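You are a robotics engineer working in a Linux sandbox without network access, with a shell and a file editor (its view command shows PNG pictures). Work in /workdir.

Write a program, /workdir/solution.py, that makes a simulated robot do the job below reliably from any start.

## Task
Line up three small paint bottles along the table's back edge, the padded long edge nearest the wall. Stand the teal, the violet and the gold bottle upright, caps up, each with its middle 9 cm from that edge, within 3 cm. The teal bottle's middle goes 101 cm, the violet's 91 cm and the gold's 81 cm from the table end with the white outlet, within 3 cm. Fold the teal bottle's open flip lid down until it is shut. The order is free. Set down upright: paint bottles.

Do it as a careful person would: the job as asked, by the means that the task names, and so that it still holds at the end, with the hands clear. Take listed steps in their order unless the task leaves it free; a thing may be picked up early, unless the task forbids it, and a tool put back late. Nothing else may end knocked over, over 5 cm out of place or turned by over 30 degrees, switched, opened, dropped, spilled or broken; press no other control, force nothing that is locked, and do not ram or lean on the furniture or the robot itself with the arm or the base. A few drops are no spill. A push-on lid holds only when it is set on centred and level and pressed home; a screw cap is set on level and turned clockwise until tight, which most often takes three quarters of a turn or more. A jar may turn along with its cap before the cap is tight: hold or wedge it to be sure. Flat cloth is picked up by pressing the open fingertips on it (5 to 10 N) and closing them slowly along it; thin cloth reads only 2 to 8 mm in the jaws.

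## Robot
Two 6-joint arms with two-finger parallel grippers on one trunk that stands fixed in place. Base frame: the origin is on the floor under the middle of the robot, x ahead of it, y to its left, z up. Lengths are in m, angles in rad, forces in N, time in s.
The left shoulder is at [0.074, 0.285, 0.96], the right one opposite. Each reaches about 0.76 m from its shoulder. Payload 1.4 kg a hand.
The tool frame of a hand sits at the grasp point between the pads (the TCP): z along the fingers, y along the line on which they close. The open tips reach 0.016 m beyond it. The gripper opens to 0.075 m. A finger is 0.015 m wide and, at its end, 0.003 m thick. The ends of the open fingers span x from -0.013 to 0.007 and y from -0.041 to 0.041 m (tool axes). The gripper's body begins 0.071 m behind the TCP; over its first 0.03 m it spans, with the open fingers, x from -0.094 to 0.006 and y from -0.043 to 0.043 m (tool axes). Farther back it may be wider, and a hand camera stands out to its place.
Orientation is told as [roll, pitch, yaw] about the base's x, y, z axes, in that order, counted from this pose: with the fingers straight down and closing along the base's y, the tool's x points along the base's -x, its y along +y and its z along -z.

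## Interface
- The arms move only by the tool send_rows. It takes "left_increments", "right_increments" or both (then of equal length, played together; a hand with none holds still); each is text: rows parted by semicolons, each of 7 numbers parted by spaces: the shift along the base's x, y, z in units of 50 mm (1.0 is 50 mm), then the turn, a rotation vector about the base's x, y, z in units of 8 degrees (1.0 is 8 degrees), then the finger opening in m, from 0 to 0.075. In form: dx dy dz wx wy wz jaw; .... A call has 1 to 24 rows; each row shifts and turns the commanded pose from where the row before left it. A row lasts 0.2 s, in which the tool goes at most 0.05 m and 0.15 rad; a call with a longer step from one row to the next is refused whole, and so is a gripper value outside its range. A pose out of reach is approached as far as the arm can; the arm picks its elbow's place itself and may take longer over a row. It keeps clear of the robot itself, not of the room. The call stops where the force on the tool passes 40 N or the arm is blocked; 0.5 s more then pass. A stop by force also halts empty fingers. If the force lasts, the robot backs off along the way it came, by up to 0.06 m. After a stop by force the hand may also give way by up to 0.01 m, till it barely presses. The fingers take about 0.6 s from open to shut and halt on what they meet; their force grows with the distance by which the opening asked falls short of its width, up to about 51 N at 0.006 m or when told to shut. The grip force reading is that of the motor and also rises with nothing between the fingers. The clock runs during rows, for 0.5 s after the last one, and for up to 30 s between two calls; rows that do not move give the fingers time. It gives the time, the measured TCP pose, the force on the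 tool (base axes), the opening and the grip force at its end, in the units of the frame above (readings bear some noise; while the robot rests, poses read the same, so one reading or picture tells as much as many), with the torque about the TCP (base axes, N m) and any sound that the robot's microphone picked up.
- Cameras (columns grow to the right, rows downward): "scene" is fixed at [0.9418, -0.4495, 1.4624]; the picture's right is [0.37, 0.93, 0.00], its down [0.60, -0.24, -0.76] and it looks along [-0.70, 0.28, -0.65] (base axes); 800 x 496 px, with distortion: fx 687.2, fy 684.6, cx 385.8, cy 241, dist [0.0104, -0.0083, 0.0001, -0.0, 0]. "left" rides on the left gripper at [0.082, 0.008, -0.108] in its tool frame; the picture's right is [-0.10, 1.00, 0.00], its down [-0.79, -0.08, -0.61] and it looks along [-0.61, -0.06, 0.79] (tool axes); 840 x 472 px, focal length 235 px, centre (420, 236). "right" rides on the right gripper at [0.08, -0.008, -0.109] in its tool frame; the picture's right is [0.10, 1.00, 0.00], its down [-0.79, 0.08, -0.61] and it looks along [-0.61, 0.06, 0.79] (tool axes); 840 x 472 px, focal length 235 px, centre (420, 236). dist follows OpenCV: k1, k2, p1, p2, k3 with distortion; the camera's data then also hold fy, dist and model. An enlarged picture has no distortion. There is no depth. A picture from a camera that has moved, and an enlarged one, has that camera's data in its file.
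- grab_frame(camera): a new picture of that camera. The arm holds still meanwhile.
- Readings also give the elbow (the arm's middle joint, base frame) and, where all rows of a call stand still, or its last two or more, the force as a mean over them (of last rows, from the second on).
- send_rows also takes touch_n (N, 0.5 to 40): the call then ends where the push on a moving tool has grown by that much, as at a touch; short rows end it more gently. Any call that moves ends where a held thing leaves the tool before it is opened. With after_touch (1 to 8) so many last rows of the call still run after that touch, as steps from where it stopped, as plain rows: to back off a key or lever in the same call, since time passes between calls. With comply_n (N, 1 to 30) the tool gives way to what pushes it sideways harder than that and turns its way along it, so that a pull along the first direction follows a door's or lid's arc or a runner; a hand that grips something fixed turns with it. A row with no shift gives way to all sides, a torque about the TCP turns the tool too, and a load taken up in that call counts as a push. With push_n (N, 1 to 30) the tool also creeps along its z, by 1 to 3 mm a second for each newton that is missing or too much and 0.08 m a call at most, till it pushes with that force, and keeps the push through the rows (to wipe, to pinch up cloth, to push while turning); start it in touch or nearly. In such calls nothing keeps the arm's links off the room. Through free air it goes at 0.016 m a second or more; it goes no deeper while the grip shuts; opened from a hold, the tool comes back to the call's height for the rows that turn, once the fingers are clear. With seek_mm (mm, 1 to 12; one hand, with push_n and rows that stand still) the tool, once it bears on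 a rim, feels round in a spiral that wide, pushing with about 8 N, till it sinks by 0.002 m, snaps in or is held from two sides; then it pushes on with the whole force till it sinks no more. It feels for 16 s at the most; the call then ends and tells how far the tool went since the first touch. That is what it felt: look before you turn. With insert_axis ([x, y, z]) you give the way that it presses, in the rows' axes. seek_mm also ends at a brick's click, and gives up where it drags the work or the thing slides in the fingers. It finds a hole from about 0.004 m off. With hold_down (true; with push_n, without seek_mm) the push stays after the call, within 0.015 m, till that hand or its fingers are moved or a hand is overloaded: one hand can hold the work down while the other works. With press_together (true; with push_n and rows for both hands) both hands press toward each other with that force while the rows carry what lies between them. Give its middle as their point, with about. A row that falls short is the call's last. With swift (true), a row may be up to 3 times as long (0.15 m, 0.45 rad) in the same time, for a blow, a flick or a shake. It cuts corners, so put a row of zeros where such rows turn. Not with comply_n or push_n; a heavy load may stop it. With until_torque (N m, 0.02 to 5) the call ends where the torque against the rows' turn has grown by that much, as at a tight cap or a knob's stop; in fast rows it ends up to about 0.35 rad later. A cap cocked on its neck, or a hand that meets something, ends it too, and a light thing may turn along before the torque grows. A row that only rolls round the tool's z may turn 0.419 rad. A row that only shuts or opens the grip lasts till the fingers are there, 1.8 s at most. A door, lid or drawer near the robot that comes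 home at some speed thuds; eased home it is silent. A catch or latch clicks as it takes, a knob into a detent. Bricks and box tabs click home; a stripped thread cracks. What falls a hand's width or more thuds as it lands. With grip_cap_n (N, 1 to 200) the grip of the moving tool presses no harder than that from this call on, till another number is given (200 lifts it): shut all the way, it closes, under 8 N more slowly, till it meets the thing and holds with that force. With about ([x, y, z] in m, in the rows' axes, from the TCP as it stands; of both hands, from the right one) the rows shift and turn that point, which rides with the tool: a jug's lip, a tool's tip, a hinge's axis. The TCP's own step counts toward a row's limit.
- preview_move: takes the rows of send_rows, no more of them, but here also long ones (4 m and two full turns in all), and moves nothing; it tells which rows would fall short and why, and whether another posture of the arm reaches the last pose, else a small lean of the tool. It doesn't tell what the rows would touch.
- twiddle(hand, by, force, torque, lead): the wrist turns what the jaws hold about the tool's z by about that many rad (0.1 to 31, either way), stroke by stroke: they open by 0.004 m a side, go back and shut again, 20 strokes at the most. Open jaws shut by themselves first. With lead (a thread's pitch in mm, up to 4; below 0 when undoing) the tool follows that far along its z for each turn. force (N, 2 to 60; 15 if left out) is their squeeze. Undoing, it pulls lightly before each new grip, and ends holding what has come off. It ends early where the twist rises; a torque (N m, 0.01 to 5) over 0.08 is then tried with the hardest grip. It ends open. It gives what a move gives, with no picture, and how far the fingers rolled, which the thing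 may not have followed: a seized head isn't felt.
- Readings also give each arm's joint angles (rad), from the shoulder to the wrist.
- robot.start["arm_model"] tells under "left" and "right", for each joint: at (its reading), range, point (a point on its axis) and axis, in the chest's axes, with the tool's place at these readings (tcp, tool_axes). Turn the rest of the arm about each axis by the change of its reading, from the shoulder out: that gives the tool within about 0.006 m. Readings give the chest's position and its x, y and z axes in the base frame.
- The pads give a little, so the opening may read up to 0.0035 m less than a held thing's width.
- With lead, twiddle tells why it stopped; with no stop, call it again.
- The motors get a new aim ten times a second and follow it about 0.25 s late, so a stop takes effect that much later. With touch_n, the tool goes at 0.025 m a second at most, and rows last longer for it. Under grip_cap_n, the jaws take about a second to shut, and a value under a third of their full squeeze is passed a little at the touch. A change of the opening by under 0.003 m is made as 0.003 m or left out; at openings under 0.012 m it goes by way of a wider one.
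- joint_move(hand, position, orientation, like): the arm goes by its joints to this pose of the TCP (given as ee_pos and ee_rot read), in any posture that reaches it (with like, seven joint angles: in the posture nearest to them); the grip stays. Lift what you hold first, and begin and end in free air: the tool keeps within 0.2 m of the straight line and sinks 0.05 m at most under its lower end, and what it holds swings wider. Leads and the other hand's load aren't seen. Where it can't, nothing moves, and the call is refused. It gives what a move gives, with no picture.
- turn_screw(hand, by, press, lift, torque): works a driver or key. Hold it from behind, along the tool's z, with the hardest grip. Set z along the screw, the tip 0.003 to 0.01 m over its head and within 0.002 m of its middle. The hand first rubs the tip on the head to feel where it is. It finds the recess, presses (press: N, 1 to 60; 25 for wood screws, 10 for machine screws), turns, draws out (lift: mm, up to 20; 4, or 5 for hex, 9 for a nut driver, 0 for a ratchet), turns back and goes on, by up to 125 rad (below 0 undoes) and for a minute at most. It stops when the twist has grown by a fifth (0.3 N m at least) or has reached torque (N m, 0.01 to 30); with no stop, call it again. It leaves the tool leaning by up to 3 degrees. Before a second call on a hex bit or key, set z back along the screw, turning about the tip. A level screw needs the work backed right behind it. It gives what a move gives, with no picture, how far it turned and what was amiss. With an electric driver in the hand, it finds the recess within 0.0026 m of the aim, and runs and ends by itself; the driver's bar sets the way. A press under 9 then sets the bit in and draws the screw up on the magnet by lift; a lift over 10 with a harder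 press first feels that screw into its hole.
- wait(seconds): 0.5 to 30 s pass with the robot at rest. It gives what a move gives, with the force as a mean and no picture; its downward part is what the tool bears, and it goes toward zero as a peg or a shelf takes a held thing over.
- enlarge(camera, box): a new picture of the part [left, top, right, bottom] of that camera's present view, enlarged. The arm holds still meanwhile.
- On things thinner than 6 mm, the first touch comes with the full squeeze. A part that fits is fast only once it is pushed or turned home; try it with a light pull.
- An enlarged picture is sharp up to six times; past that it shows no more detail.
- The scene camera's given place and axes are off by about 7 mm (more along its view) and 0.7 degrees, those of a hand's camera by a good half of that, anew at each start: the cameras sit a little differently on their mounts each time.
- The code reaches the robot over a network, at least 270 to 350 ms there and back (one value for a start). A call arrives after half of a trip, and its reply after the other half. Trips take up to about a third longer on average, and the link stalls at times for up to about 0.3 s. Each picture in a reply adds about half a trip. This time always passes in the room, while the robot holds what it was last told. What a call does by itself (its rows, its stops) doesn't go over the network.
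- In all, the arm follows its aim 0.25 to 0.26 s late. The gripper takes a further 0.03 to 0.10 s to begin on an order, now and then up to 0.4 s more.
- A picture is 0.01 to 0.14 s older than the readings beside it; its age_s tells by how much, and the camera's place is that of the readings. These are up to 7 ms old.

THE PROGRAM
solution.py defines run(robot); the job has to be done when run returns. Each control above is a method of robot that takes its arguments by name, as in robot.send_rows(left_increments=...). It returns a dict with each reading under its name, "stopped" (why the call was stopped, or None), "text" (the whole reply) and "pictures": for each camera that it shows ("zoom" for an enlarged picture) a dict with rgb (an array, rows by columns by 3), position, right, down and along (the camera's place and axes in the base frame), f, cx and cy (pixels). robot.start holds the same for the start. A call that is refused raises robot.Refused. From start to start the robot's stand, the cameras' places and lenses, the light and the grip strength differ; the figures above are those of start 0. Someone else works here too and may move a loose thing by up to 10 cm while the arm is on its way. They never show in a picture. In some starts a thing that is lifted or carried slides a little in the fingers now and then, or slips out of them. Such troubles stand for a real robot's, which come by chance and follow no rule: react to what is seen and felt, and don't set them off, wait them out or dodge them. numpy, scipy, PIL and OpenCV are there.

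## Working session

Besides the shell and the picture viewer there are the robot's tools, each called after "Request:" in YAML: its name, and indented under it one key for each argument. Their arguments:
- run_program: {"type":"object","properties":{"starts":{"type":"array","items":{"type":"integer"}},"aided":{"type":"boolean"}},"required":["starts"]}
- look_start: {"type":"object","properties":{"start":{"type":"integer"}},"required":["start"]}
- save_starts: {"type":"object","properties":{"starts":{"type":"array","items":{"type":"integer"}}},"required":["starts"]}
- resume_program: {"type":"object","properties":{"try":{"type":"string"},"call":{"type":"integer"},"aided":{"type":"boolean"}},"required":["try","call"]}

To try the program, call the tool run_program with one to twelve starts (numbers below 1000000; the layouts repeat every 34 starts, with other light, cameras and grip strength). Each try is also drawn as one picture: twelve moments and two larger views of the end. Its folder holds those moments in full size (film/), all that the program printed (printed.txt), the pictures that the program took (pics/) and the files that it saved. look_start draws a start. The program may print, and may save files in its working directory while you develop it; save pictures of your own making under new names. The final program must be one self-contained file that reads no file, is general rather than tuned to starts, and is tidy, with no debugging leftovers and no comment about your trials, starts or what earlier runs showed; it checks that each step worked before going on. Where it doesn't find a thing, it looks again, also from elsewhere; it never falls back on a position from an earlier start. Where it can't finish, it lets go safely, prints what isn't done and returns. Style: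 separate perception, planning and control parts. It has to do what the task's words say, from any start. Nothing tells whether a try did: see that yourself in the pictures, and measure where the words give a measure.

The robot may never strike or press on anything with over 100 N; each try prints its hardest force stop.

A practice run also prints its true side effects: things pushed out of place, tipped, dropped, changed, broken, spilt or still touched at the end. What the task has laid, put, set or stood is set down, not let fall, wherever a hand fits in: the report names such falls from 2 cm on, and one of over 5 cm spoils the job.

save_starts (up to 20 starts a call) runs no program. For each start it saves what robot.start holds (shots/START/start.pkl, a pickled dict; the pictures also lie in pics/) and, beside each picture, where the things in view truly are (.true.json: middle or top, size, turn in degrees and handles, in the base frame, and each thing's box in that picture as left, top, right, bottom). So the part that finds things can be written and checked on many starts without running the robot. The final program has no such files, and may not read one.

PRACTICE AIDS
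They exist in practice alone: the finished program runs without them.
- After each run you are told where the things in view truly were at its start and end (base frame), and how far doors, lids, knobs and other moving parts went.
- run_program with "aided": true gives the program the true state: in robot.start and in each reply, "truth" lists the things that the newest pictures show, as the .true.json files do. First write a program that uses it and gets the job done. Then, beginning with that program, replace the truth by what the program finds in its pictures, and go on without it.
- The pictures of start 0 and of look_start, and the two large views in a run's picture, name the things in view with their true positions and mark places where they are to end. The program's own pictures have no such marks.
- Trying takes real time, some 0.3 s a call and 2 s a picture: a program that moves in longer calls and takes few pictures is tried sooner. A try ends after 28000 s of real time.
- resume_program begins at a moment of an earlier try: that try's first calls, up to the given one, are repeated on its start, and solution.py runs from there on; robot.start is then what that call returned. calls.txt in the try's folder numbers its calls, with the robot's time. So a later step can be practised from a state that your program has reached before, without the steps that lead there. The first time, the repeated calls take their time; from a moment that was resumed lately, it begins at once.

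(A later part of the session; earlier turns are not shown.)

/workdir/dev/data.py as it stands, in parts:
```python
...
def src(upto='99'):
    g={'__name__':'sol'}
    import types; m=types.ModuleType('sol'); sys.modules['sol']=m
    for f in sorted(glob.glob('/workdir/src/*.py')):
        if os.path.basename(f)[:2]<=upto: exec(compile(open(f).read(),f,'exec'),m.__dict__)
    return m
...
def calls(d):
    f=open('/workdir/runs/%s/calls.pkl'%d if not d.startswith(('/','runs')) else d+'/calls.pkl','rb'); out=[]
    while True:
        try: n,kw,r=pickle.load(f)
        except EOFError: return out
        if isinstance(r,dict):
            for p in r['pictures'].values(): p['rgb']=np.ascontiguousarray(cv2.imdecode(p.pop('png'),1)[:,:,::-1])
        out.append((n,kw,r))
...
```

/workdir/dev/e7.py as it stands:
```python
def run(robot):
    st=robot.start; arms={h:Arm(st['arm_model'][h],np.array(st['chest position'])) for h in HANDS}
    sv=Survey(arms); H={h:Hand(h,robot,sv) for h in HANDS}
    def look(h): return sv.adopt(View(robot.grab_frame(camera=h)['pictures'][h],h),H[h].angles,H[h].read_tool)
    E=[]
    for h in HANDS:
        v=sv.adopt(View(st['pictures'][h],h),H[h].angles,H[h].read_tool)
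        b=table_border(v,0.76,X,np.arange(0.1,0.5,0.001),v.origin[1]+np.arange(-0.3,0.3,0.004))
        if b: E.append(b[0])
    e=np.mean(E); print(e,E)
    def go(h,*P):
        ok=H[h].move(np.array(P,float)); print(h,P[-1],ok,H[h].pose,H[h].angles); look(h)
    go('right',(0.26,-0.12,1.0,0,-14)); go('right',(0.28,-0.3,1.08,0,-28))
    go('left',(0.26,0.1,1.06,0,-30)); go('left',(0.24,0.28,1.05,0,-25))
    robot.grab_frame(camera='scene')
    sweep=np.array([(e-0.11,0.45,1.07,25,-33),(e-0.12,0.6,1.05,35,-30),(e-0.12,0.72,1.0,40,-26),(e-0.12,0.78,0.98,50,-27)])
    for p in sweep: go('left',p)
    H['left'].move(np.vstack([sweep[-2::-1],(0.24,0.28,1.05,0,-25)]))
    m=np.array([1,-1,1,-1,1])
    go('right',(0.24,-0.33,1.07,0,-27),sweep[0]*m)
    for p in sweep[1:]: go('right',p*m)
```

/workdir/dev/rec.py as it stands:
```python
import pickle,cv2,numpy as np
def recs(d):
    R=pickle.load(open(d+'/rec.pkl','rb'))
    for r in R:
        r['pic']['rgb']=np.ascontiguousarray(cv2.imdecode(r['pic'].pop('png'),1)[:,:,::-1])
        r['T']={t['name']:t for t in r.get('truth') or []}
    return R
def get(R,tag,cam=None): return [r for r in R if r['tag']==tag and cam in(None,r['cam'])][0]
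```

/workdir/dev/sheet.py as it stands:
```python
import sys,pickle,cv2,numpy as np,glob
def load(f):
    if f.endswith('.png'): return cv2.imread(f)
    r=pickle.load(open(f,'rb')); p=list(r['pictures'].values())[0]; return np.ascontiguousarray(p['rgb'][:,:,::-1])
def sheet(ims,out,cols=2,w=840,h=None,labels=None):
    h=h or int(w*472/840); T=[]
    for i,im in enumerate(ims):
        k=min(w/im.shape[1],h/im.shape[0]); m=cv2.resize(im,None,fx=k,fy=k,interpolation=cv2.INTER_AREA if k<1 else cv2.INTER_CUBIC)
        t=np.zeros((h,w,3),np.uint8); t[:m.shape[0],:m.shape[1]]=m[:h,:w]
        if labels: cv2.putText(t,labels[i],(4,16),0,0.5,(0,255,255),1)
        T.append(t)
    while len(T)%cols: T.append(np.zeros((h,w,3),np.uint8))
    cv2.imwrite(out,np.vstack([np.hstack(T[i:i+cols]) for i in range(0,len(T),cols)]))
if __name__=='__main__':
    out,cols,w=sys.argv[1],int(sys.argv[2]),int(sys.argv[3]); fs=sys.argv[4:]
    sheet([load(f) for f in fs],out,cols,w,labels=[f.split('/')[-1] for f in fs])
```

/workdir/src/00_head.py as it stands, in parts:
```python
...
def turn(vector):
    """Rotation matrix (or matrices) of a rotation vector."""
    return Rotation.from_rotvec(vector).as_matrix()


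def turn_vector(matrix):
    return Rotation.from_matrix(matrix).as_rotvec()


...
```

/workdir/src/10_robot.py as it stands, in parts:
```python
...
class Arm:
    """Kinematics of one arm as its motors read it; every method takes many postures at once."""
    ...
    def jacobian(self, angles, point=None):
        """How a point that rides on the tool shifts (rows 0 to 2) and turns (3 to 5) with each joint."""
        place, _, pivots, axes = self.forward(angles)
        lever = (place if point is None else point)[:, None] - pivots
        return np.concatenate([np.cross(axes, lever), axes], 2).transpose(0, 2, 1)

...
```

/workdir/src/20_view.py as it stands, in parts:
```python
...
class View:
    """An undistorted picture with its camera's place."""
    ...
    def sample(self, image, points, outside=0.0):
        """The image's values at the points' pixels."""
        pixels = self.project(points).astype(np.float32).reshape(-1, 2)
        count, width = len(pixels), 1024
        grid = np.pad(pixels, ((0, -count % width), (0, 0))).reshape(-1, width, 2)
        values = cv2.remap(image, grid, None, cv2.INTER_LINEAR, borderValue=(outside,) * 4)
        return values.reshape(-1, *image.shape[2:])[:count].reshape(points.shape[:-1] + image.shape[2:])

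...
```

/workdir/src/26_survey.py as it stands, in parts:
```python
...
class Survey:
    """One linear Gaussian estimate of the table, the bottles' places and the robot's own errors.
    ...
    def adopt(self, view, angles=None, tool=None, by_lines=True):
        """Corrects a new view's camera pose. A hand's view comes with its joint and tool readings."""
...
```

Request:
run_program:
  starts: [0,1,5,12]
  aided: true

```text
start 0: the program ran to its end; ended at 39 s after 26 calls; force stops 0; side effects: none; picture: runs/012_start0/film.png
truly, at the start (base frame, m): teal paint bottle middle [0.497, -0.211, 0.779], turned 92.0 degrees; padded table back top [0.335, -0.05, 0.762], turned 90.0 degrees; teal bottle lid middle [0.432, -0.213, 0.765], turned to 87.5 degrees (shut 0.0, open 150.0); violet paint bottle middle [0.508, -0.107, 0.778], turned 94.0 degrees; gold paint bottle middle [0.505, 0.095, 0.778], turned 92.0 degrees; spray trigger middle [0.345, -0.614, 0.938], turned to -0.0 degrees (shut 0.0, open 20.0); water spray bottle middle [0.345, -0.583, 0.874], turned 90.0 degrees; gold bottle lid middle [0.451, 0.093, 0.778], turned to 0.0 degrees (shut 0.0, open 150.0); gold bottle cap middle [0.461, 0.093, 0.778], turned 92.0 degrees; berry bottle lid middle [0.4, 0.25, 0.863], turned to -0.0 degrees (shut 0.0, open 150.0); berry bottle cap middle [0.4, 0.25, 0.853], turned 90.0 degrees; violet bottle lid middle [0.455, -0.111, 0.778], turned to 0.0 degrees (shut 0.0, open 150.0); berry paint bottle middle [0.4, 0.25, 0.81], turned 90.0 degrees; violet bottle cap middle [0.465, -0.11, 0.778], turned 94.0 degrees; sponge middle [0.365, -0.71, 0.778]; copper jar cap middle [0.5, -0.38, 0.856], turned 90.0 degrees
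truly, at the end (base frame, m): teal paint bottle middle [0.497, -0.211, 0.779], turned 92.0 degrees; padded table back top [0.335, -0.05, 0.762], turned 90.0 degrees; teal bottle lid middle [0.432, -0.213, 0.765], turned to 87.5 degrees (shut 0.0, open 150.0); violet paint bottle middle [0.508, -0.107, 0.778], turned 94.0 degrees; gold paint bottle middle [0.505, 0.095, 0.778], turned 92.0 degrees; berry bottle lid middle [0.4, 0.25, 0.863], turned to -0.0 degrees (shut 0.0, open 150.0); clean stir stick middle [0.311, 0.404, 0.839], turned -99.0 degrees; clean stir stick middle [0.343, 0.377, 0.839], turned 21.0 degrees; kitchen roll middle [0.345, -0.87, 0.877], turned 90.0 degrees; berry bottle cap middle [0.4, 0.25, 0.853], turned 90.0 degrees; clean stir stick middle [0.351, 0.419, 0.839], turned 138.0 degrees; spray trigger middle [0.345, -0.614, 0.938], turned to -0.0 degrees (shut 0.0, open 20.0); stick pot middle [0.335, 0.4, 0.804], turned 90.0 degrees; berry paint bottle middle [0.4, 0.25, 0.81], turned 90.0 degrees; sponge middle [0.365, -0.71, 0.778]; water spray bottle middle [0.345, -0.583, 0.874], turned 90.0 degrees
truly, parts that move: teal bottle lid turns from 0 (shut) to 150 (open) degrees: 87.5 at the start, 87.5 to 87.5 on the way, 87.5 at the end; spray trigger turns from 0 (shut) to 20 (open) degrees: -0 at the start, -0 to -0 on the way, -0 at the end; gold bottle lid turns from 0 (shut) to 150 (open) degrees: 0 at the start, 0 to 0 on the way, 0 at the end; berry bottle lid turns from 0 (shut) to 150 (open) degrees: -0 at the start, -0 to -0 on the way, -0 at the end; violet bottle lid turns from 0 (shut) to 150 (open) degrees: 0 at the start, 0 to 0 on the way, 0 at the end; medium pump slides from 0 (shut) to 18 (open) mm: -0 at the start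, -0 to -0 on the way, -0 at the end

start 1: the program ran to its end; ended at 35 s after 26 calls; force stops 0; side effects: none; picture: runs/012_start1/film.png
truly, at the start (base frame, m): teal paint bottle middle [0.547, -0.161, 0.779], turned 92.0 degrees; padded table back top [0.385, 0.0, 0.762], turned 90.0 degrees; teal bottle lid middle [0.482, -0.163, 0.765], turned to 87.5 degrees (shut 0.0, open 150.0); violet paint bottle middle [0.558, -0.057, 0.778], turned 94.0 degrees; gold paint bottle middle [0.555, 0.145, 0.778], turned 92.0 degrees; teal bottle cap middle [0.503, -0.162, 0.78], turned 92.0 degrees; berry bottle lid middle [0.45, 0.3, 0.863], turned to -0.0 degrees (shut 0.0, open 150.0); berry bottle cap middle [0.45, 0.3, 0.853], turned 90.0 degrees; gold bottle lid middle [0.501, 0.143, 0.778], turned to 0.0 degrees (shut 0.0, open 150.0); violet bottle lid middle [0.505, -0.061, 0.778], turned to 0.0 degrees (shut 0.0, open 150.0); gold bottle cap middle [0.511, 0.143, 0.778], turned 92.0 degrees; berry paint bottle middle [0.45, 0.3, 0.81], turned 90.0 degrees; violet bottle cap middle [0.515, -0.06, 0.778], turned 94.0 degrees; copper jar cap middle [0.55, -0.33, 0.856], turned 90.0 degrees; copper paint jar middle [0.55, -0.33, 0.811], turned 90.0 degrees; clean stir stick middle [0.393, 0.427, 0.839], turned 21.0 degrees
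truly, at the end (base frame, m): teal paint bottle middle [0.547, -0.161, 0.779], turned 92.0 degrees; padded table back top [0.385, 0.0, 0.762], turned 90.0 degrees; teal bottle lid middle [0.482, -0.163, 0.765], turned to 87.5 degrees (shut 0.0, open 150.0); violet paint bottle middle [0.558, -0.057, 0.778], turned 94.0 degrees; gold paint bottle middle [0.555, 0.145, 0.778], turned 92.0 degrees; kitchen roll middle [0.395, -0.82, 0.877], turned 90.0 degrees; berry bottle lid middle [0.45, 0.3, 0.863], turned to -0.0 degrees (shut 0.0, open 150.0); berry bottle cap middle [0.45, 0.3, 0.853], turned 90.0 degrees; clean stir stick middle [0.361, 0.454, 0.839], turned -99.0 degrees; clean stir stick middle [0.393, 0.427, 0.839], turned 21.0 degrees; spray trigger middle [0.395, -0.564, 0.938], turned to -0.0 degrees (shut 0.0, open 20.0); clean stir stick middle [0.401, 0.469, 0.839], turned 138.0 degrees; berry paint bottle middle [0.45, 0.3, 0.81], turned 90.0 degrees; stick pot middle [0.385, 0.45, 0.804], turned 90.0 degrees; sponge middle [0.415, -0.66, 0.778]; medium pump middle [0.402, 0.6, 0.977], slid to -0.0 (shut 0.0, open 0.018)
truly, parts that move: teal bottle lid turns from 0 (shut) to 150 (open) degrees: 87.5 at the start, 87.5 to 87.5 on the way, 87.5 at the end; berry bottle lid turns from 0 (shut) to 150 (open) degrees: -0 at the start, -0 to -0 on the way, -0 at the end; gold bottle lid turns from 0 (shut) to 150 (open) degrees: 0 at the start, 0 to 0 on the way, 0 at the end; violet bottle lid turns from 0 (shut) to 150 (open) degrees: 0 at the start, 0 to 0 on the way, 0 at the end; spray trigger turns from 0 (shut) to 20 (open) degrees: -0 at the start, -0 to -0 on the way, -0 at the end; medium pump slides from 0 (shut) to 18 (open) mm: -0 at the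 start, -0 to -0 on the way, -0 at the end

start 5: the program ran to its end; ended at 36 s after 26 calls; force stops 0; side effects: none; picture: runs/012_start5/film.png
truly, at the start (base frame, m): teal paint bottle middle [0.497, -0.161, 0.779], turned 92.0 degrees; padded table back top [0.335, 0.0, 0.762], turned 90.0 degrees; teal bottle lid middle [0.432, -0.163, 0.765], turned to 87.5 degrees (shut 0.0, open 150.0); violet paint bottle middle [0.508, -0.057, 0.778], turned 94.0 degrees; gold paint bottle middle [0.505, 0.145, 0.778], turned 92.0 degrees; water spray bottle middle [0.345, -0.533, 0.874], turned 90.0 degrees; berry bottle lid middle [0.4, 0.3, 0.863], turned to -0.0 degrees (shut 0.0, open 150.0); berry bottle cap middle [0.4, 0.3, 0.853], turned 90.0 degrees; gold bottle lid middle [0.451, 0.143, 0.778], turned to 0.0 degrees (shut 0.0, open 150.0); sponge middle [0.365, -0.66, 0.778]; gold bottle cap middle [0.461, 0.143, 0.778], turned 92.0 degrees; berry paint bottle middle [0.4, 0.3, 0.81], turned 90.0 degrees; copper jar cap middle [0.5, -0.33, 0.856], turned 90.0 degrees; violet bottle lid middle [0.455, -0.061, 0.778], turned to 0.0 degrees (shut 0.0, open 150.0); violet bottle cap middle [0.465, -0.06, 0.778], turned 94.0 degrees; copper paint jar middle [0.5, -0.33, 0.811], turned 90.0 degrees
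truly, at the end (base frame, m): teal paint bottle middle [0.497, -0.161, 0.779], turned 92.0 degrees; padded table back top [0.335, 0.0, 0.762], turned 90.0 degrees; teal bottle lid middle [0.432, -0.163, 0.765], turned to 87.5 degrees (shut 0.0, open 150.0); violet paint bottle middle [0.508, -0.057, 0.778], turned 94.0 degrees; gold paint bottle middle [0.505, 0.145, 0.778], turned 92.0 degrees; berry bottle lid middle [0.4, 0.3, 0.863], turned to -0.0 degrees (shut 0.0, open 150.0); kitchen roll middle [0.345, -0.82, 0.877], turned 90.0 degrees; berry bottle cap middle [0.4, 0.3, 0.853], turned 90.0 degrees; clean stir stick middle [0.343, 0.427, 0.839], turned 21.0 degrees; clean stir stick middle [0.311, 0.454, 0.839], turned -99.0 degrees; berry paint bottle middle [0.4, 0.3, 0.81], turned 90.0 degrees; clean stir stick middle [0.351, 0.469, 0.839], turned 138.0 degrees; stick pot middle [0.335, 0.45, 0.804], turned 90.0 degrees; sponge middle [0.365, -0.66, 0.778]; medium pump middle [0.352, 0.6, 0.977], slid to -0.0 (shut 0.0, open 0.018); pump collar middle [0.335, 0.6, 0.938], turned 90.0 degrees
truly, parts that move: teal bottle lid turns from 0 (shut) to 150 (open) degrees: 87.5 at the start, 87.5 to 87.5 on the way, 87.5 at the end; berry bottle lid turns from 0 (shut) to 150 (open) degrees: -0 at the start, -0 to -0 on the way, -0 at the end; gold bottle lid turns from 0 (shut) to 150 (open) degrees: 0 at the start, 0 to 0 on the way, 0 at the end; violet bottle lid turns from 0 (shut) to 150 (open) degrees: 0 at the start, 0 to 0 on the way, 0 at the end; spray trigger turns from 0 (shut) to 20 (open) degrees: -0 at the start, -0 to -0 on the way, -0 at the end; medium pump slides from 0 (shut) to 18 (open) mm: -0 at the start, -0 to -0 on the way, -0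 at the end

start 12: the program ran to its end; ended at 38 s after 26 calls; force stops 0; side effects: none; picture: runs/012_start12/film.png
truly, at the start (base frame, m): teal paint bottle middle [0.497, -0.211, 0.779], turned 92.0 degrees; padded table back top [0.335, -0.05, 0.762], turned 90.0 degrees; teal bottle lid middle [0.432, -0.213, 0.765], turned to 87.5 degrees (shut 0.0, open 150.0); violet paint bottle middle [0.508, -0.107, 0.778], turned 94.0 degrees; gold paint bottle middle [0.505, 0.095, 0.778], turned 92.0 degrees; gold bottle lid middle [0.451, 0.093, 0.778], turned to 0.0 degrees (shut 0.0, open 150.0); gold bottle cap middle [0.461, 0.093, 0.778], turned 92.0 degrees; berry bottle lid middle [0.4, 0.25, 0.863], turned to -0.0 degrees (shut 0.0, open 150.0); berry bottle cap middle [0.4, 0.25, 0.853], turned 90.0 degrees; teal bottle cap middle [0.453, -0.212, 0.78], turned 92.0 degrees; berry paint bottle middle [0.4, 0.25, 0.81], turned 90.0 degrees; copper jar cap middle [0.5, -0.38, 0.856], turned 90.0 degrees; violet bottle lid middle [0.455, -0.111, 0.778], turned to 0.0 degrees (shut 0.0, open 150.0); violet bottle cap middle [0.465, -0.11, 0.778], turned 94.0 degrees; copper paint jar middle [0.5, -0.38, 0.811], turned 90.0 degrees; clean stir stick middle [0.343, 0.377, 0.839], turned 21.0 degrees
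truly, at the end (base frame, m): teal paint bottle middle [0.497, -0.211, 0.779], turned 92.0 degrees; padded table back top [0.335, -0.05, 0.762], turned 90.0 degrees; teal bottle lid middle [0.432, -0.213, 0.765], turned to 87.5 degrees (shut 0.0, open 150.0); violet paint bottle middle [0.508, -0.107, 0.778], turned 94.0 degrees; gold paint bottle middle [0.505, 0.095, 0.778], turned 92.0 degrees; berry bottle lid middle [0.4, 0.25, 0.863], turned to -0.0 degrees (shut 0.0, open 150.0); clean stir stick middle [0.343, 0.377, 0.839], turned 21.0 degrees; clean stir stick middle [0.311, 0.404, 0.839], turned -99.0 degrees; kitchen roll middle [0.345, -0.87, 0.877], turned 90.0 degrees; berry bottle cap middle [0.4, 0.25, 0.853], turned 90.0 degrees; spray trigger middle [0.345, -0.614, 0.938], turned to -0.0 degrees (shut 0.0, open 20.0); stick pot middle [0.335, 0.4, 0.804], turned 90.0 degrees; berry paint bottle middle [0.4, 0.25, 0.81], turned 90.0 degrees; sponge middle [0.365, -0.71, 0.778]; water spray bottle middle [0.345, -0.583, 0.874], turned 90.0 degrees; pouring medium bottle middle [0.335, 0.55, 0.852], turned 90.0 degrees
truly, parts that move: teal bottle lid turns from 0 (shut) to 150 (open) degrees: 87.5 at the start, 87.5 to 87.5 on the way, 87.5 at the end; gold bottle lid turns from 0 (shut) to 150 (open) degrees: 0 at the start, 0 to 0 on the way, 0 at the end; berry bottle lid turns from 0 (shut) to 150 (open) degrees: -0 at the start, -0 to -0 on the way, -0 at the end; violet bottle lid turns from 0 (shut) to 150 (open) degrees: 0 at the start, 0 to 0 on the way, 0 at the end; spray trigger turns from 0 (shut) to 20 (open) degrees: -0 at the start, -0 to -0 on the way, -0 at the end; medium pump slides from 0 (shut) to 18 (open) mm: -0 at the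 start, -0 to -0 on the way, -0 at the end
```

```bash
cd /workdir; cat runs/012_start1/log.txt; ls runs/012_start1/pics | head -40; python - <<'E'
import sys; sys.path.insert(0,'/workdir/dev')
from data import *
C=calls('012_start1')
ims=[];L=[]
for i,(n,kw,r) in enumerate(C):
    if n=='grab_frame' and kw['camera']!='scene': ims.append(r['pictures'][kw['camera']]['rgb'][:,:,::-1]); L.append('%d %s'%(i,kw['camera']))
sheet(ims,'/workdir/my/a.png',3,560,labels=L)
E
```

```text
0.3042297949980465 [np.float64(0.29787746193653897), np.float64(0.310582128059554)]
right (0.26, -0.12, 1.0, 0, -14) True [  0.262  -0.119   0.999   0.23  -13.865] [ 0.737 -0.037  1.768  1.23   1.737  0.613]
right (0.28, -0.3, 1.08, 0, -28) True [  0.278  -0.3     1.079  -0.31  -27.816] [ 0.019 -0.393  1.759  1.293  1.588 -0.086]
left (0.26, 0.1, 1.06, 0, -30) True [  0.261   0.102   1.057  -0.196 -29.174] [ 0.892 -0.148  1.667  1.243  1.953  0.86 ]
left (0.24, 0.28, 1.05, 0, -25) True [  0.242   0.278   1.055   0.187 -26.151] [ 0.134 -0.562  1.948  1.248  1.606  0.171]
left [  0.194   0.45    1.07   25.    -33.   ] True [  0.189   0.449   1.066  25.08  -31.976] [-1.005 -0.552  1.92   1.236  1.267 -0.447]
left [  0.184   0.6     1.05   35.    -30.   ] True [  0.187   0.598   1.051  34.854 -30.411] [-1.267 -0.073  1.634  1.089  1.246 -0.545]
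left [  0.184   0.72    1.     40.    -26.   ] True [  0.186   0.722   1.001  39.799 -26.617] [-1.342  0.408  1.234  1.052  1.297 -0.553]
left [  0.184   0.78    0.98   50.    -27.   ] True [  0.186   0.779   0.982  49.728 -27.209] [-1.365  0.632  0.97   1.049  1.354 -0.412]
right [  0.194  -0.45    1.07  -25.    -33.   ] True [  0.192  -0.451   1.072 -24.963 -33.05 ] [-0.981 -0.508  1.868  1.283  1.292 -0.576]
right [  0.184  -0.6     1.05  -35.    -30.   ] True [  0.185  -0.599   1.05  -34.528 -30.191] [-1.262 -0.026  1.597  1.147  1.269 -0.695]
right [  0.184  -0.72    1.    -40.    -26.   ] True [  0.186  -0.72    1.002 -39.767 -26.604] [-1.326  0.442  1.21   1.101  1.33  -0.693]
right [  0.184  -0.78    0.98  -50.    -27.   ] True [  0.185  -0.781   0.982 -49.903 -26.915] [-1.356  0.691  0.902  1.122  1.381 -0.552]
000_left.json
000_left.png
000_right.json
000_right.png
000_scene.json
000_scene.png
002_right.json
002_right.png
004_right.json
004_right.png
007_left.json
007_left.png
009_left.json
009_left.png
010_scene.json
010_scene.png
012_left.json
012_left.png
014_left.json
014_left.png
017_left.json
017_left.png
019_left.json
019_left.png
023_right.json
023_right.png
025_right.json
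025_right.png
028_right.json
028_right.png
030_right.json
030_right.png
```

View /workdir/my/a.png

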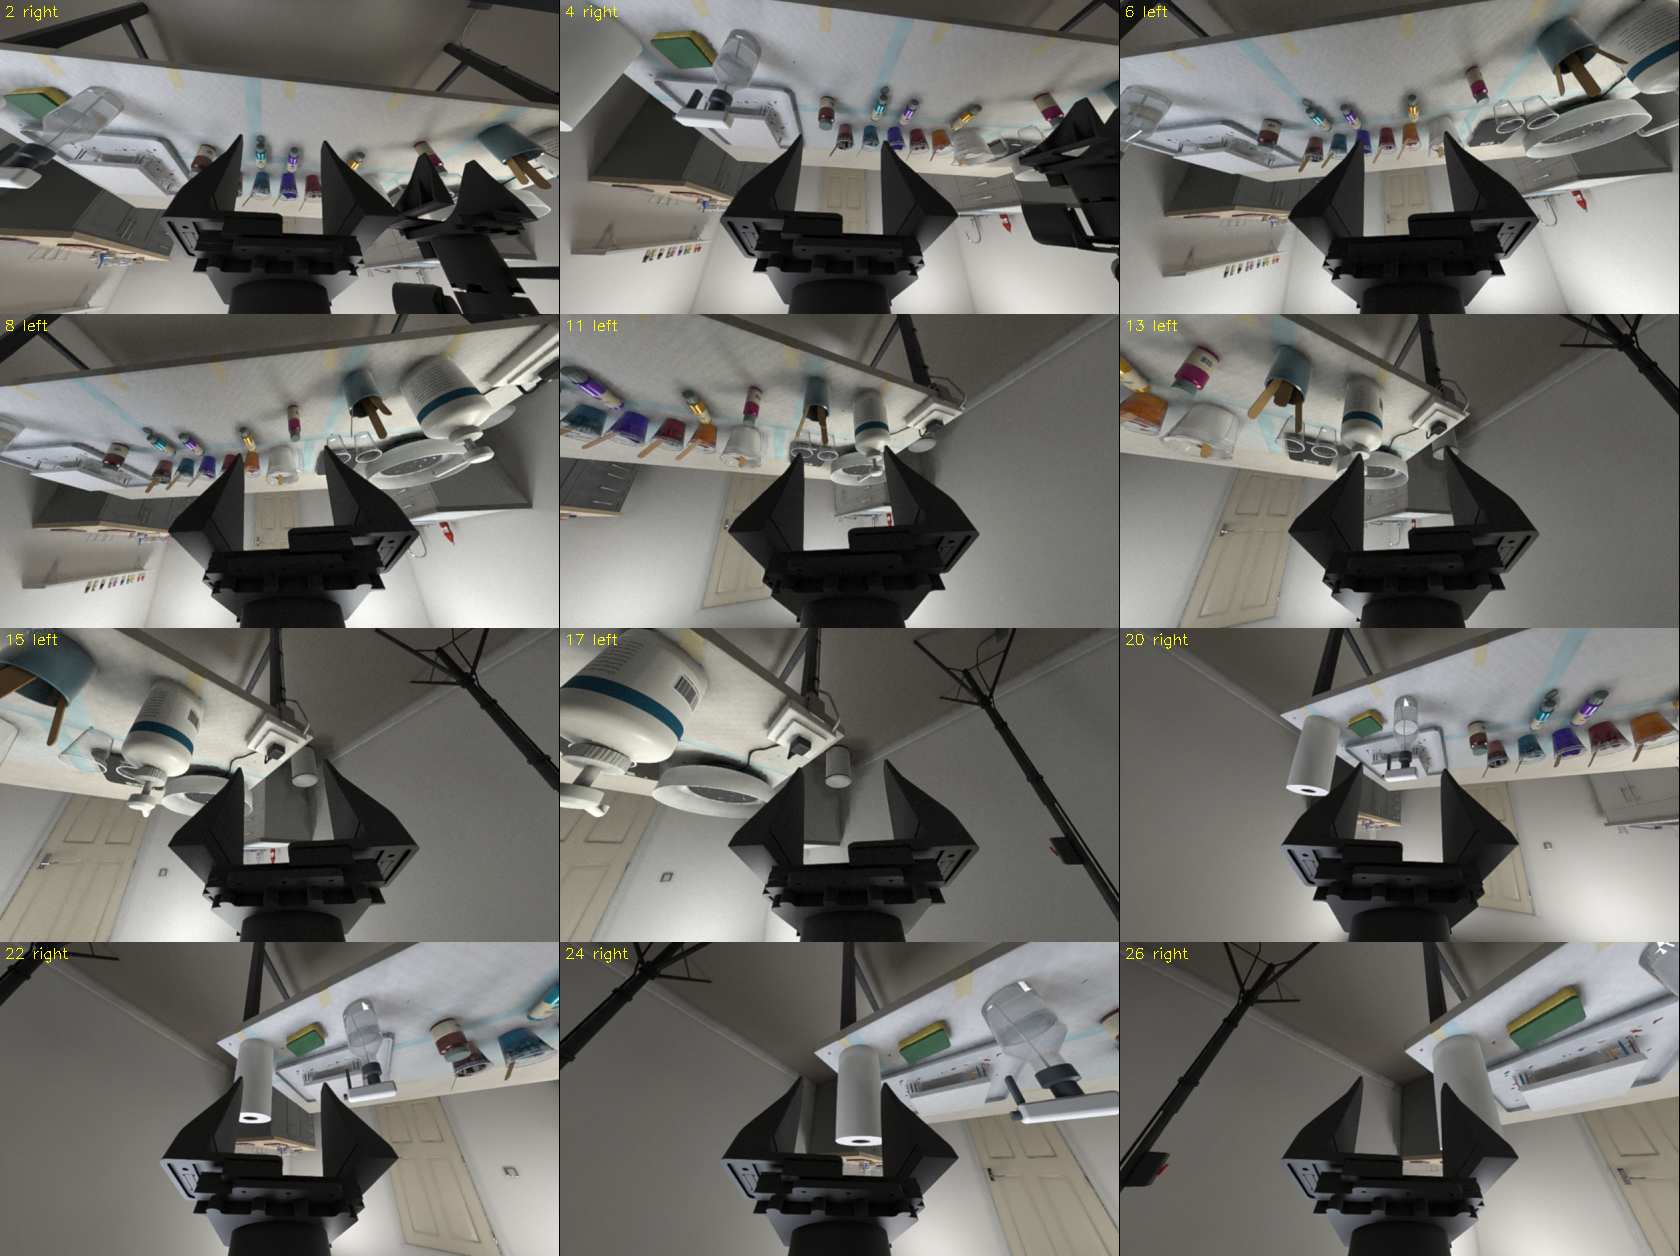

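```bash
cd /workdir; cat >> dev/data.py <<'E'
def views(S,d):
    """yields (index, hand, View, readings) for each picture in a recorded run"""
    C=calls(d); last=C[0][2]
    for i,(n,kw,r) in enumerate(C):
        if not isinstance(r,dict): continue
        if 'left_ee_pos' in r: last=r
        for c,p in r['pictures'].items():
            cam=kw.get('camera',c)
            yield i,cam,S.View(p,None if cam=='scene' else cam),last,{t['name']:t for t in r.get('truth') or []}
def tool(S,r,h):
    return np.array(r[h+'_joint angles'])[S.JOINTS],(np.array(r[h+'_ee_pos']),S.Rotation.from_euler('xyz',r[h+'_ee_rot']).as_matrix()@S.FINGERS_DOWN)
def newsurvey(S,st):
    return S.Survey({h:S.Arm(st['arm_model'][h],np.array(st['chest position'])) for h in S.HANDS})
E
cat > /tmp/r2.py <<'E'
import sys; sys.path.insert(0,'/workdir/dev')
from data import *
S=src('40')
ims=[];L=[]
for d in ('012_start0','012_start1'):
    sv=None
    for i,c,v,r,T in views(S,d):
        if sv is None: sv=newsurvey(S,r); t=T['padded table back']['top']; ex,ey=t[0]-.075,t[1]+.91
        if c=='scene': continue
        sv.adopt(v,*tool(S,r,c))
        if c=='left' and i>=11:
            g=np.stack(np.meshgrid(np.arange(ex-.1,ex+.5,.0015),np.arange(ey+.15,ey-.35,-.0015),0.762),-1)[:,:,0]
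            im=v.sample(v.rgb,g)[:,:,::-1].copy()
            cv2.line(im,(0,100),(30,100),(0,0,255)); cv2.line(im,(370,100),(400,100),(0,0,255)); cv2.line(im,(67,0),(67,30),(0,0,255))
            ims.append(im); L.append('%s %d'%(d,i))
sheet(ims,'/workdir/my/a.png',4,400,334,labels=L)
E
python /tmp/r2.py
```

```text
(no output)
```

View /workdir/my/a.png

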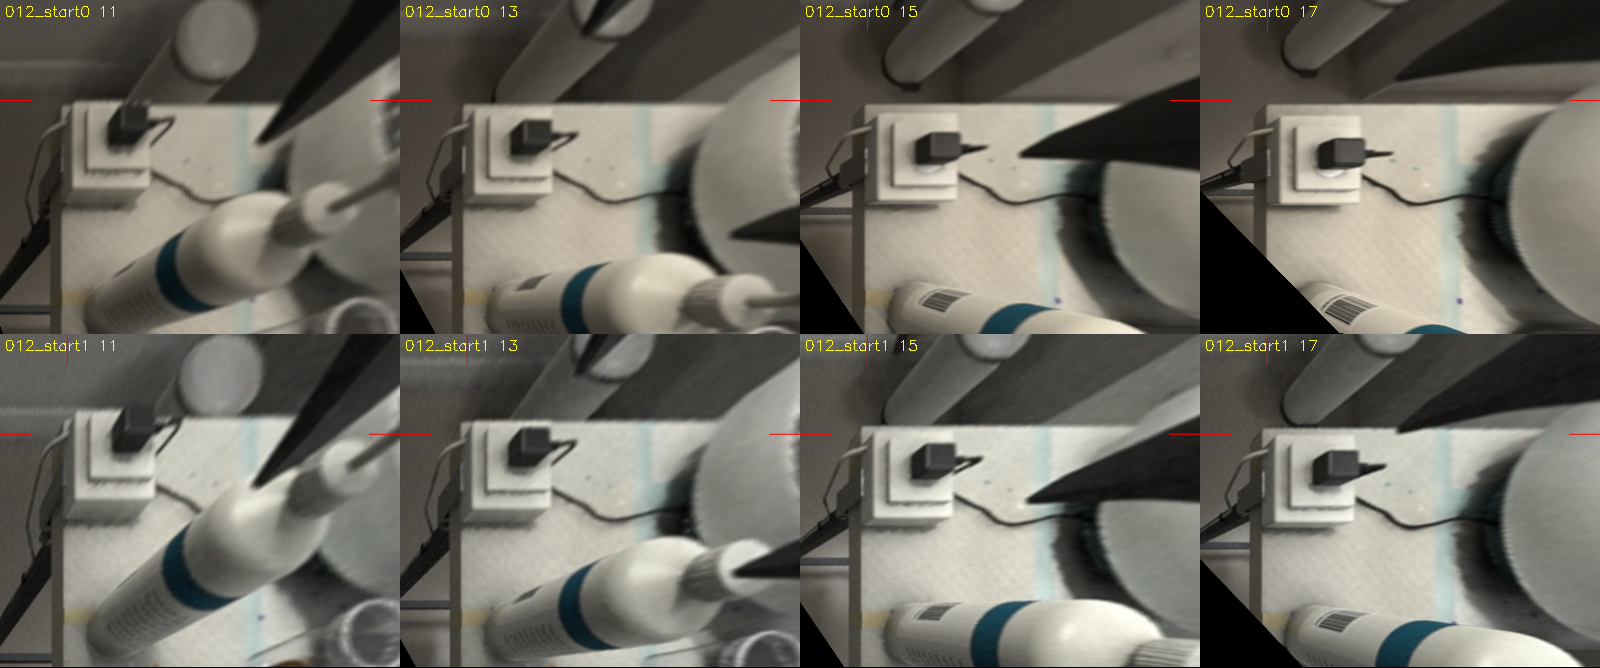

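```bash
cd /workdir
head -c 1500 runs/011_start1/calls.txt; echo; tail -n 8 runs/011_start1/calls.txt | cut -c1-400; cut -c1-330 runs/011_start1/log.txt | grep -v '^   ' | head -30; ls runs/011_start1
```

```text
1 2.5 s send_rows
2 3.7 s send_rows
3 4.9 s send_rows
4 5.2 s grab_frame
5 6.6 s send_rows
6 7.6 s send_rows
7 8.8 s send_rows
8 9.1 s grab_frame
9 10.3 s send_rows
10 11.3 s send_rows
11 11.6 s grab_frame
12 14.2 s send_rows
13 15.4 s send_rows
14 15.8 s grab_frame
15 17.9 s send_rows
16 19.1 s send_rows
17 19.5 s grab_frame
18 19.9 s enlarge
19 20.4 s grab_frame
20 22.2 s send_rows
21 23.4 s send_rows
22 23.7 s grab_frame
23 26.5 s send_rows
24 26.8 s grab_frame
25 27.2 s grab_frame
26 29.4 s send_rows
27 29.7 s grab_frame
28 31.7 s send_rows
29 32.0 s grab_frame
30 32.4 s enlarge
31 35.2 s send_rows
32 37.8 s send_rows
33 40.4 s send_rows
34 41.6 s send_rows
35 41.9 s grab_frame
36 42.4 s grab_frame
37 45.1 s send_rows
38 45.4 s grab_frame
39 45.9 s grab_frame
40 49.5 s send_rows
41 52.5 s send_rows
42 53.7 s send_rows
43 55.3 s send_rows
44 56.5 s send_rows
45 57.9 s send_rows
46 59.1 s send_rows
47 59.4 s enlarge
48 59.9 s enlarge
49 62.4 s send_rows
50 63.6 s send_rows
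51 63.9 s enlarge
52 64.4 s enlarge
53 66.8 s send_rows
54 68.0 s send_rows
55 68.3 s enlarge
56 68.7 s enlarge
57 70.9 s send_rows
58 71.2 s enlarge
59 73.4 s send_rows
60 73.7 s enlarge
61 75.8 s send_rows
62 76.1 s enlarge
63 78.3 s send_rows
64 78.6 s enlarge
65 80.7 s send_rows
66 81.0 s enlarge
67 83.2 s send_rows
68 83.5 s enlarge
69 85.8 s send_rows
70 86.1 s enlarge
71 88.3 s send_rows
72 88.6 s enlarge
73 90.7 s send_rows
74 91.0 s enlarge
75 93.2 s send_rows
76 93.5 s enlarge
77 95.7 s send_row
90 112.5 s send_rows
91 112.8 s enlarge
92 115.0 s send_rows
93 115.3 s enlarge
94 117.5 s send_rows
95 117.8 s enlarge
96 118.2 s enlarge
97 118.7 s enlarge
t=105.2 left to [ 0.3977 -0.1208  0.8824] err mm [ 1.  -3.5  7.8] deg [-1.2 -1.1 -0.3] F [-1.5, -0.5, 9.8] w 0.0083 0.1 stop None []
 [] [-1.77, -0.32, 9.25] xy [  0.3  -1.5 -13.9]
t=107.6 left to [ 0.3982 -0.1213  0.8822] err mm [ 0.5 -3.3  7.5] deg [-1.2 -1.  -0.4] F [-2.2, -0.7, 9.4] w 0.0083 0.3 stop None []
 [] [-1.89, -0.89, 9.85] xy [  0.3  -1.8 -14.4]
t=110.1 left to [ 0.3982 -0.121   0.8817] err mm [ 0.3 -3.7  7.5] deg [-1.1 -1.  -0.4] F [-2.1, 0.0, 11.2] w 0.0083 0.1 stop None []
 [] [-2.1, -0.79, 11.18] xy [  0.1  -1.9 -14.9]
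t=112.5 left to [ 0.3984 -0.1209  0.8812] err mm [-0.3 -3.3  6.9] deg [-1.1 -1.  -0.6] F [-2.2, -1.1, 12.2] w 0.0083 0.6 stop None []
 [] [-2.89, -1.15, 11.95] xy [ -0.3  -1.4 -16. ]
t=115.0 left to [ 0.3988 -0.1214  0.8801] err mm [-0.8 -3.   5.8] deg [-0.9 -0.8 -0.5] F [-3.4, -0.2, 11.2] w 0.0083 0.2 stop None []
 [] [-3.86, -0.66, 12.1] xy [ -0.4  -1.6 -18.2]
t=117.5 left to [ 0.3989 -0.1212  0.8779] err mm [-0.7 -3.   7.6] deg [-1.  -1.  -0.7] F [-4.3, -0.6, 14.1] w 0.0083 0.5 stop None []
ick ['heard'] [-4.35, -0.33, 14.61] xy [ -0.2  -1.4 -18.6]
clock: 117.5
left_ee_pos: [0.3982, -0.1242, 0.8855]
left_ee_rot: [1.319, -1.436, -2.571]
left_force: [-4.3, -0.6, 14.1]
left_mean force: [-4.35, -0.33, 14.61]
left_torque: [0.24, 0.25, 0.09]
left_grip_width: 0.0083
left_grasp_force: 0.5
left_joint angles: [0.764, 0.719, 0.0, 2.159, -1.271, 1.087, -0.147]
left_elbow: [0.1998, 0.1661, 1.159]
right_ee_pos: [0.4016, -0.1018, 0.8174]
right_ee_rot: [0.007, 0.887, -1.229]
right_force: [-1.5, 0.8, 0.1]
right_mean force: [-2.33, 0.41, 0.63]
right_torque: [-0.07, 0.06, 0.02]
right_grip_width: 0.0313
right_grasp_force: 56.0
right_joint angles: [0.127, 0.887, 0.0, 1.644, 0.855, 0.71, 1.246]
calls.txt
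film
film.png
log.txt
p00_left_d.pkl
p01_left_d.pkl
p02_left_d.pkl
p03_left_d.pkl
p04_left_d.pkl
p05_left_d.pkl
p06_right_e.pkl
p07_left_e.pkl
pics
printed.txt
solution.py
```

```bash
cd /workdir; cat > /tmp/r3.py <<'E'
import sys; sys.path.insert(0,'/workdir/dev')
from data import *
S=src('40')
D=[];Tq=[]
for d in ('012_start0','012_start1','012_start5','012_start12'):
    C=calls(d); st=C[0][2]; sv=newsurvey(S,st)
    cmd={h:list(tool(S,st,h)[1]) for h in S.HANDS}
    for n,kw,r in C[1:]:
        if n!='send_rows': continue
        for h in S.HANDS:
            if h+'_increments' not in kw: continue
            rows=np.array([[float(x) for x in row.split()] for row in kw[h+'_increments'].split(';')])
            for row in rows:
                cmd[h][0]=cmd[h][0]+row[:3]*.05; cmd[h][1]=S.turn(row[3:6]*np.radians(8))@cmd[h][1]
            q,(p,R)=tool(S,r,h); J=sv.arms[h].jacobian(q[None])[0]
            e=np.r_[cmd[h][0]-p,S.turn_vector(cmd[h][1]@R.T)]
            dq=np.linalg.solve(J,e); tq=J.T@np.r_[r[h+'_force'],r[h+'_torque']]
            D.append(dq);Tq.append(tq)
            if d.endswith('t1'): print(h,(e[:3]*1e3).round(1),np.degrees(e[3:]).round(1),'dq',dq,'tq',tq.round(2),r[h+'_force'])
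D=np.array(D);Tq=np.array(Tq)
for j in range(6): print(j,np.polyfit(D[:,j],Tq[:,j],1),np.corrcoef(D[:,j],Tq[:,j])[0,1])
E
python /tmp/r3.py; grep -h "^t=" runs/010_start1/log.txt | cut -c1-200 | tail -n 16
```

```text
right [-2.1 -1.3  0.7] [-0.2 -0.1 -0.2] dq [ 0.004 -0.008  0.005  0.005  0.006  0.007] tq [-0.08 -0.12 -1.64 -1.38 -0.03  0.08] [4.6, 3.4, 1.5]
right [-0.5 -1.   2.2] [ 0.1 -0.3  0. ] dq [-0.008 -0.004 -0.006  0.004 -0.006 -0.007] tq [ 0.56  0.45  0.91  0.3  -0.42  0.14] [-0.7, 2.7, -3.0]
left [-1.5 -1.5  3.3] [-0.6 -0.8  0.2] dq [ 0.012 -0.009 -0.002 -0.     0.01   0.014] tq [-0.21  0.96  1.23  0.32 -0.02 -0.07] [0.4, 0.9, -3.9]
left [-3.6  0.6 -2. ] [-0.   0.3  0. ] dq [-0.002 -0.01   0.011  0.006 -0.002 -0.001] tq [ 0.31 -0.38 -1.32 -0.76 -0.27  0.15] [1.8, -2.3, 3.4]
left [1.9 1.8 2.3] [ 0.4 -0.6 -0. ] dq [-0.     0.001 -0.006 -0.008 -0.004  0.001] tq [ 0.61  0.24  1.35  0.98 -0.43  0.29] [1.1, -4.3, -3.1]
left [-0.8  3.5  1. ] [ 0.5 -0.   0.1] dq [-0.005  0.006 -0.007 -0.005  0.    -0.004] tq [ 1.02  1.25  2.89  1.73 -0.35  0.27] [0.9, -6.3, -6.2]
left [-2.4  1.4 -0.6] [-0.2  0.3  0.3] dq [-0.004  0.007 -0.009  0.006  0.004 -0.001] tq [ 0.62  1.58  3.41  2.58 -0.19  0.35] [-1.2, -9.7, -5.0]
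left [-4.   2.1 -2.4] [-0.6  0.1  0.5] dq [-0.009  0.017 -0.022  0.015  0.     0.001] tq [ 0.95  1.98  3.29  2.58 -0.32  0.17] [-0.7, -9.9, -5.0]
left [ 0.7 -1.4  2.5] [ 0.3 -0.5 -0.3] dq [ 0.015 -0.    -0.009  0.002  0.01   0.006] tq [-0.01  0.48  1.39  0.61 -0.01 -0.02] [-1.5, 0.3, -4.0]
right [ 1.3 -0.5  0.5] [ 0.1 -0.3  0. ] dq [-0.001  0.002 -0.002 -0.003 -0.005  0.002] tq [ 0.41 -0.28 -0.47 -0.04 -0.31  0.04] [1.5, 1.2, 1.8]
right [ 0.7 -1.8  0.2] [-0.2  0.  -0.5] dq [ 0.003  0.002 -0.002 -0.007  0.006  0.01 ] tq [ 0.66  0.68  2.12  1.48 -0.25  0.23] [0.0, 5.6, -3.9]
right [-1.6 -1.7 -1.4] [ 0.5  0.2 -0.7] dq [-0.003  0.014 -0.017  0.011  0.005  0.008] tq [ 0.62  1.22  2.91  2.3  -0.24  0.25] [-1.2, 8.9, -3.9]
right [-2.1 -1.1 -2.9] [ 0.4  0.1 -0.8] dq [-0.004  0.01  -0.008  0.003  0.004  0.01 ] tq [ 0.92  1.36  3.29  3.08 -0.28  0.33] [-1.1, 12.5, -3.6]
0 [-23.346   0.316] -0.410237038682328
1 [65.029  0.395] 0.6695338786006361
2 [-78.713   0.796] -0.4215397985811016
3 [-18.378   0.91 ] -0.09155977367543122
4 [12.313 -0.181] 0.44829861078426014
5 [-2.508  0.144] -0.13024066881826057
t=66.8 left to [ 0.3984 -0.1228  0.9041] err mm [-1.  -0.3  0.9] deg [-0.   0.1 -0.1] F [-4.6, 4.4, 1.3] w 0.0081 0.1 stop None []
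t=68.0 left to [ 0.3984 -0.1228  0.9041] err mm [-0.4 -0.8  0. ] deg [-0.1  0.1 -0.1] F [-2.6, 2.1, 0.9] w 0.0081 0.1 stop None []
t=70.9 left to [ 0.3985 -0.1226  0.8991] err mm [ 0.3 -1.3  1. ] deg [-0.   0.  -0.1] F [-0.2, 1.8, 2.1] w 0.0081 0.1 stop None []
t=73.4 left to [ 0.3984 -0.1226  0.8951] err mm [ 1.4 -1.5  2.9] deg [-0.2 -0.2  0.1] F [0.5, -0.2, 1.9] w 0.0081 0.0 stop None []
t=75.8 left to [ 0.3982 -0.1225  0.893 ] err mm [ 1.6 -1.   1.5] deg [-0.3 -0.3  0.1] F [-0.2, -0.4, 2.3] w 0.0081 0.0 stop None []
t=78.3 left to [ 0.3982 -0.1226  0.8895] err mm [ 1.  -0.8  3.9] deg [-0.6 -0.6  0.1] F [0.5, -0.4, 2.8] w 0.0081 0.0 stop None []
t=80.7 left to [ 0.3983 -0.1227  0.8884] err mm [ 0.5 -1.6  4.6] deg [-0.5 -0.4 -0.1] F [0.9, 0.3, 3.9] w 0.0081 0.0 stop None []
t=83.2 left to [ 0.3984 -0.1225  0.888 ] err mm [ 1.7 -2.6  4. ] deg [-0.7 -0.6 -0.2] F [0.7, 0.6, 2.7] w 0.0081 0.0 stop None []
t=85.8 left to [ 0.3981 -0.1223  0.887 ] err mm [ 1.9 -2.   5. ] deg [-0.7 -0.7  0. ] F [1.6, -1.0, 4.7] w 0.0081 0.0 stop None []
t=88.3 left to [ 0.3981 -0.1225  0.887 ] err mm [ 1.3 -2.   5.1] deg [-0.7 -0.7 -0.1] F [0.0, -1.7, 5.1] w 0.0081 0.1 stop None []
t=90.7 left to [ 0.3982 -0.1224  0.8871] err mm [ 1.2 -1.6  4.8] deg [-0.6 -0.6  0.1] F [-0.9, 0.1, 5.3] w 0.0081 0.0 stop None []
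t=93.2 left to [ 0.3982 -0.1225  0.8869] err mm [ 0.9 -1.3  4.4] deg [-0.7 -0.6 -0.3] F [-1.2, -0.6, 6.1] w 0.0081 0.0 stop None []
t=95.7 left to [ 0.3983 -0.1226  0.8863] err mm [ 0.5 -1.5  4.6] deg [-0.6 -0.5 -0.1] F [0.2, 0.8, 7.1] w 0.0081 0.3 stop None []
t=98.2 left to [ 0.3984 -0.1225  0.8859] err mm [ 0.7 -1.8  4.6] deg [-0.8 -0.7 -0.3] F [-2.9, 1.3, 7.5] w 0.0083 0.6 stop None []
t=100.6 left to [ 0.3983 -0.1225  0.8855] err mm [ 1.  -2.3  5. ] deg [-0.8 -0.7 -0.1] F [-0.9, -0.3, 7.8] w 0.0081 0.5 stop None []
t=103.1 left to [ 0.3983 -0.1224  0.8855] err mm [ 0.9 -2.4  4.7] deg [-0.7 -0.6 -0.2] F [-1.0, 1.5, 9.2] w 0.0083 0.1 stop None []
```

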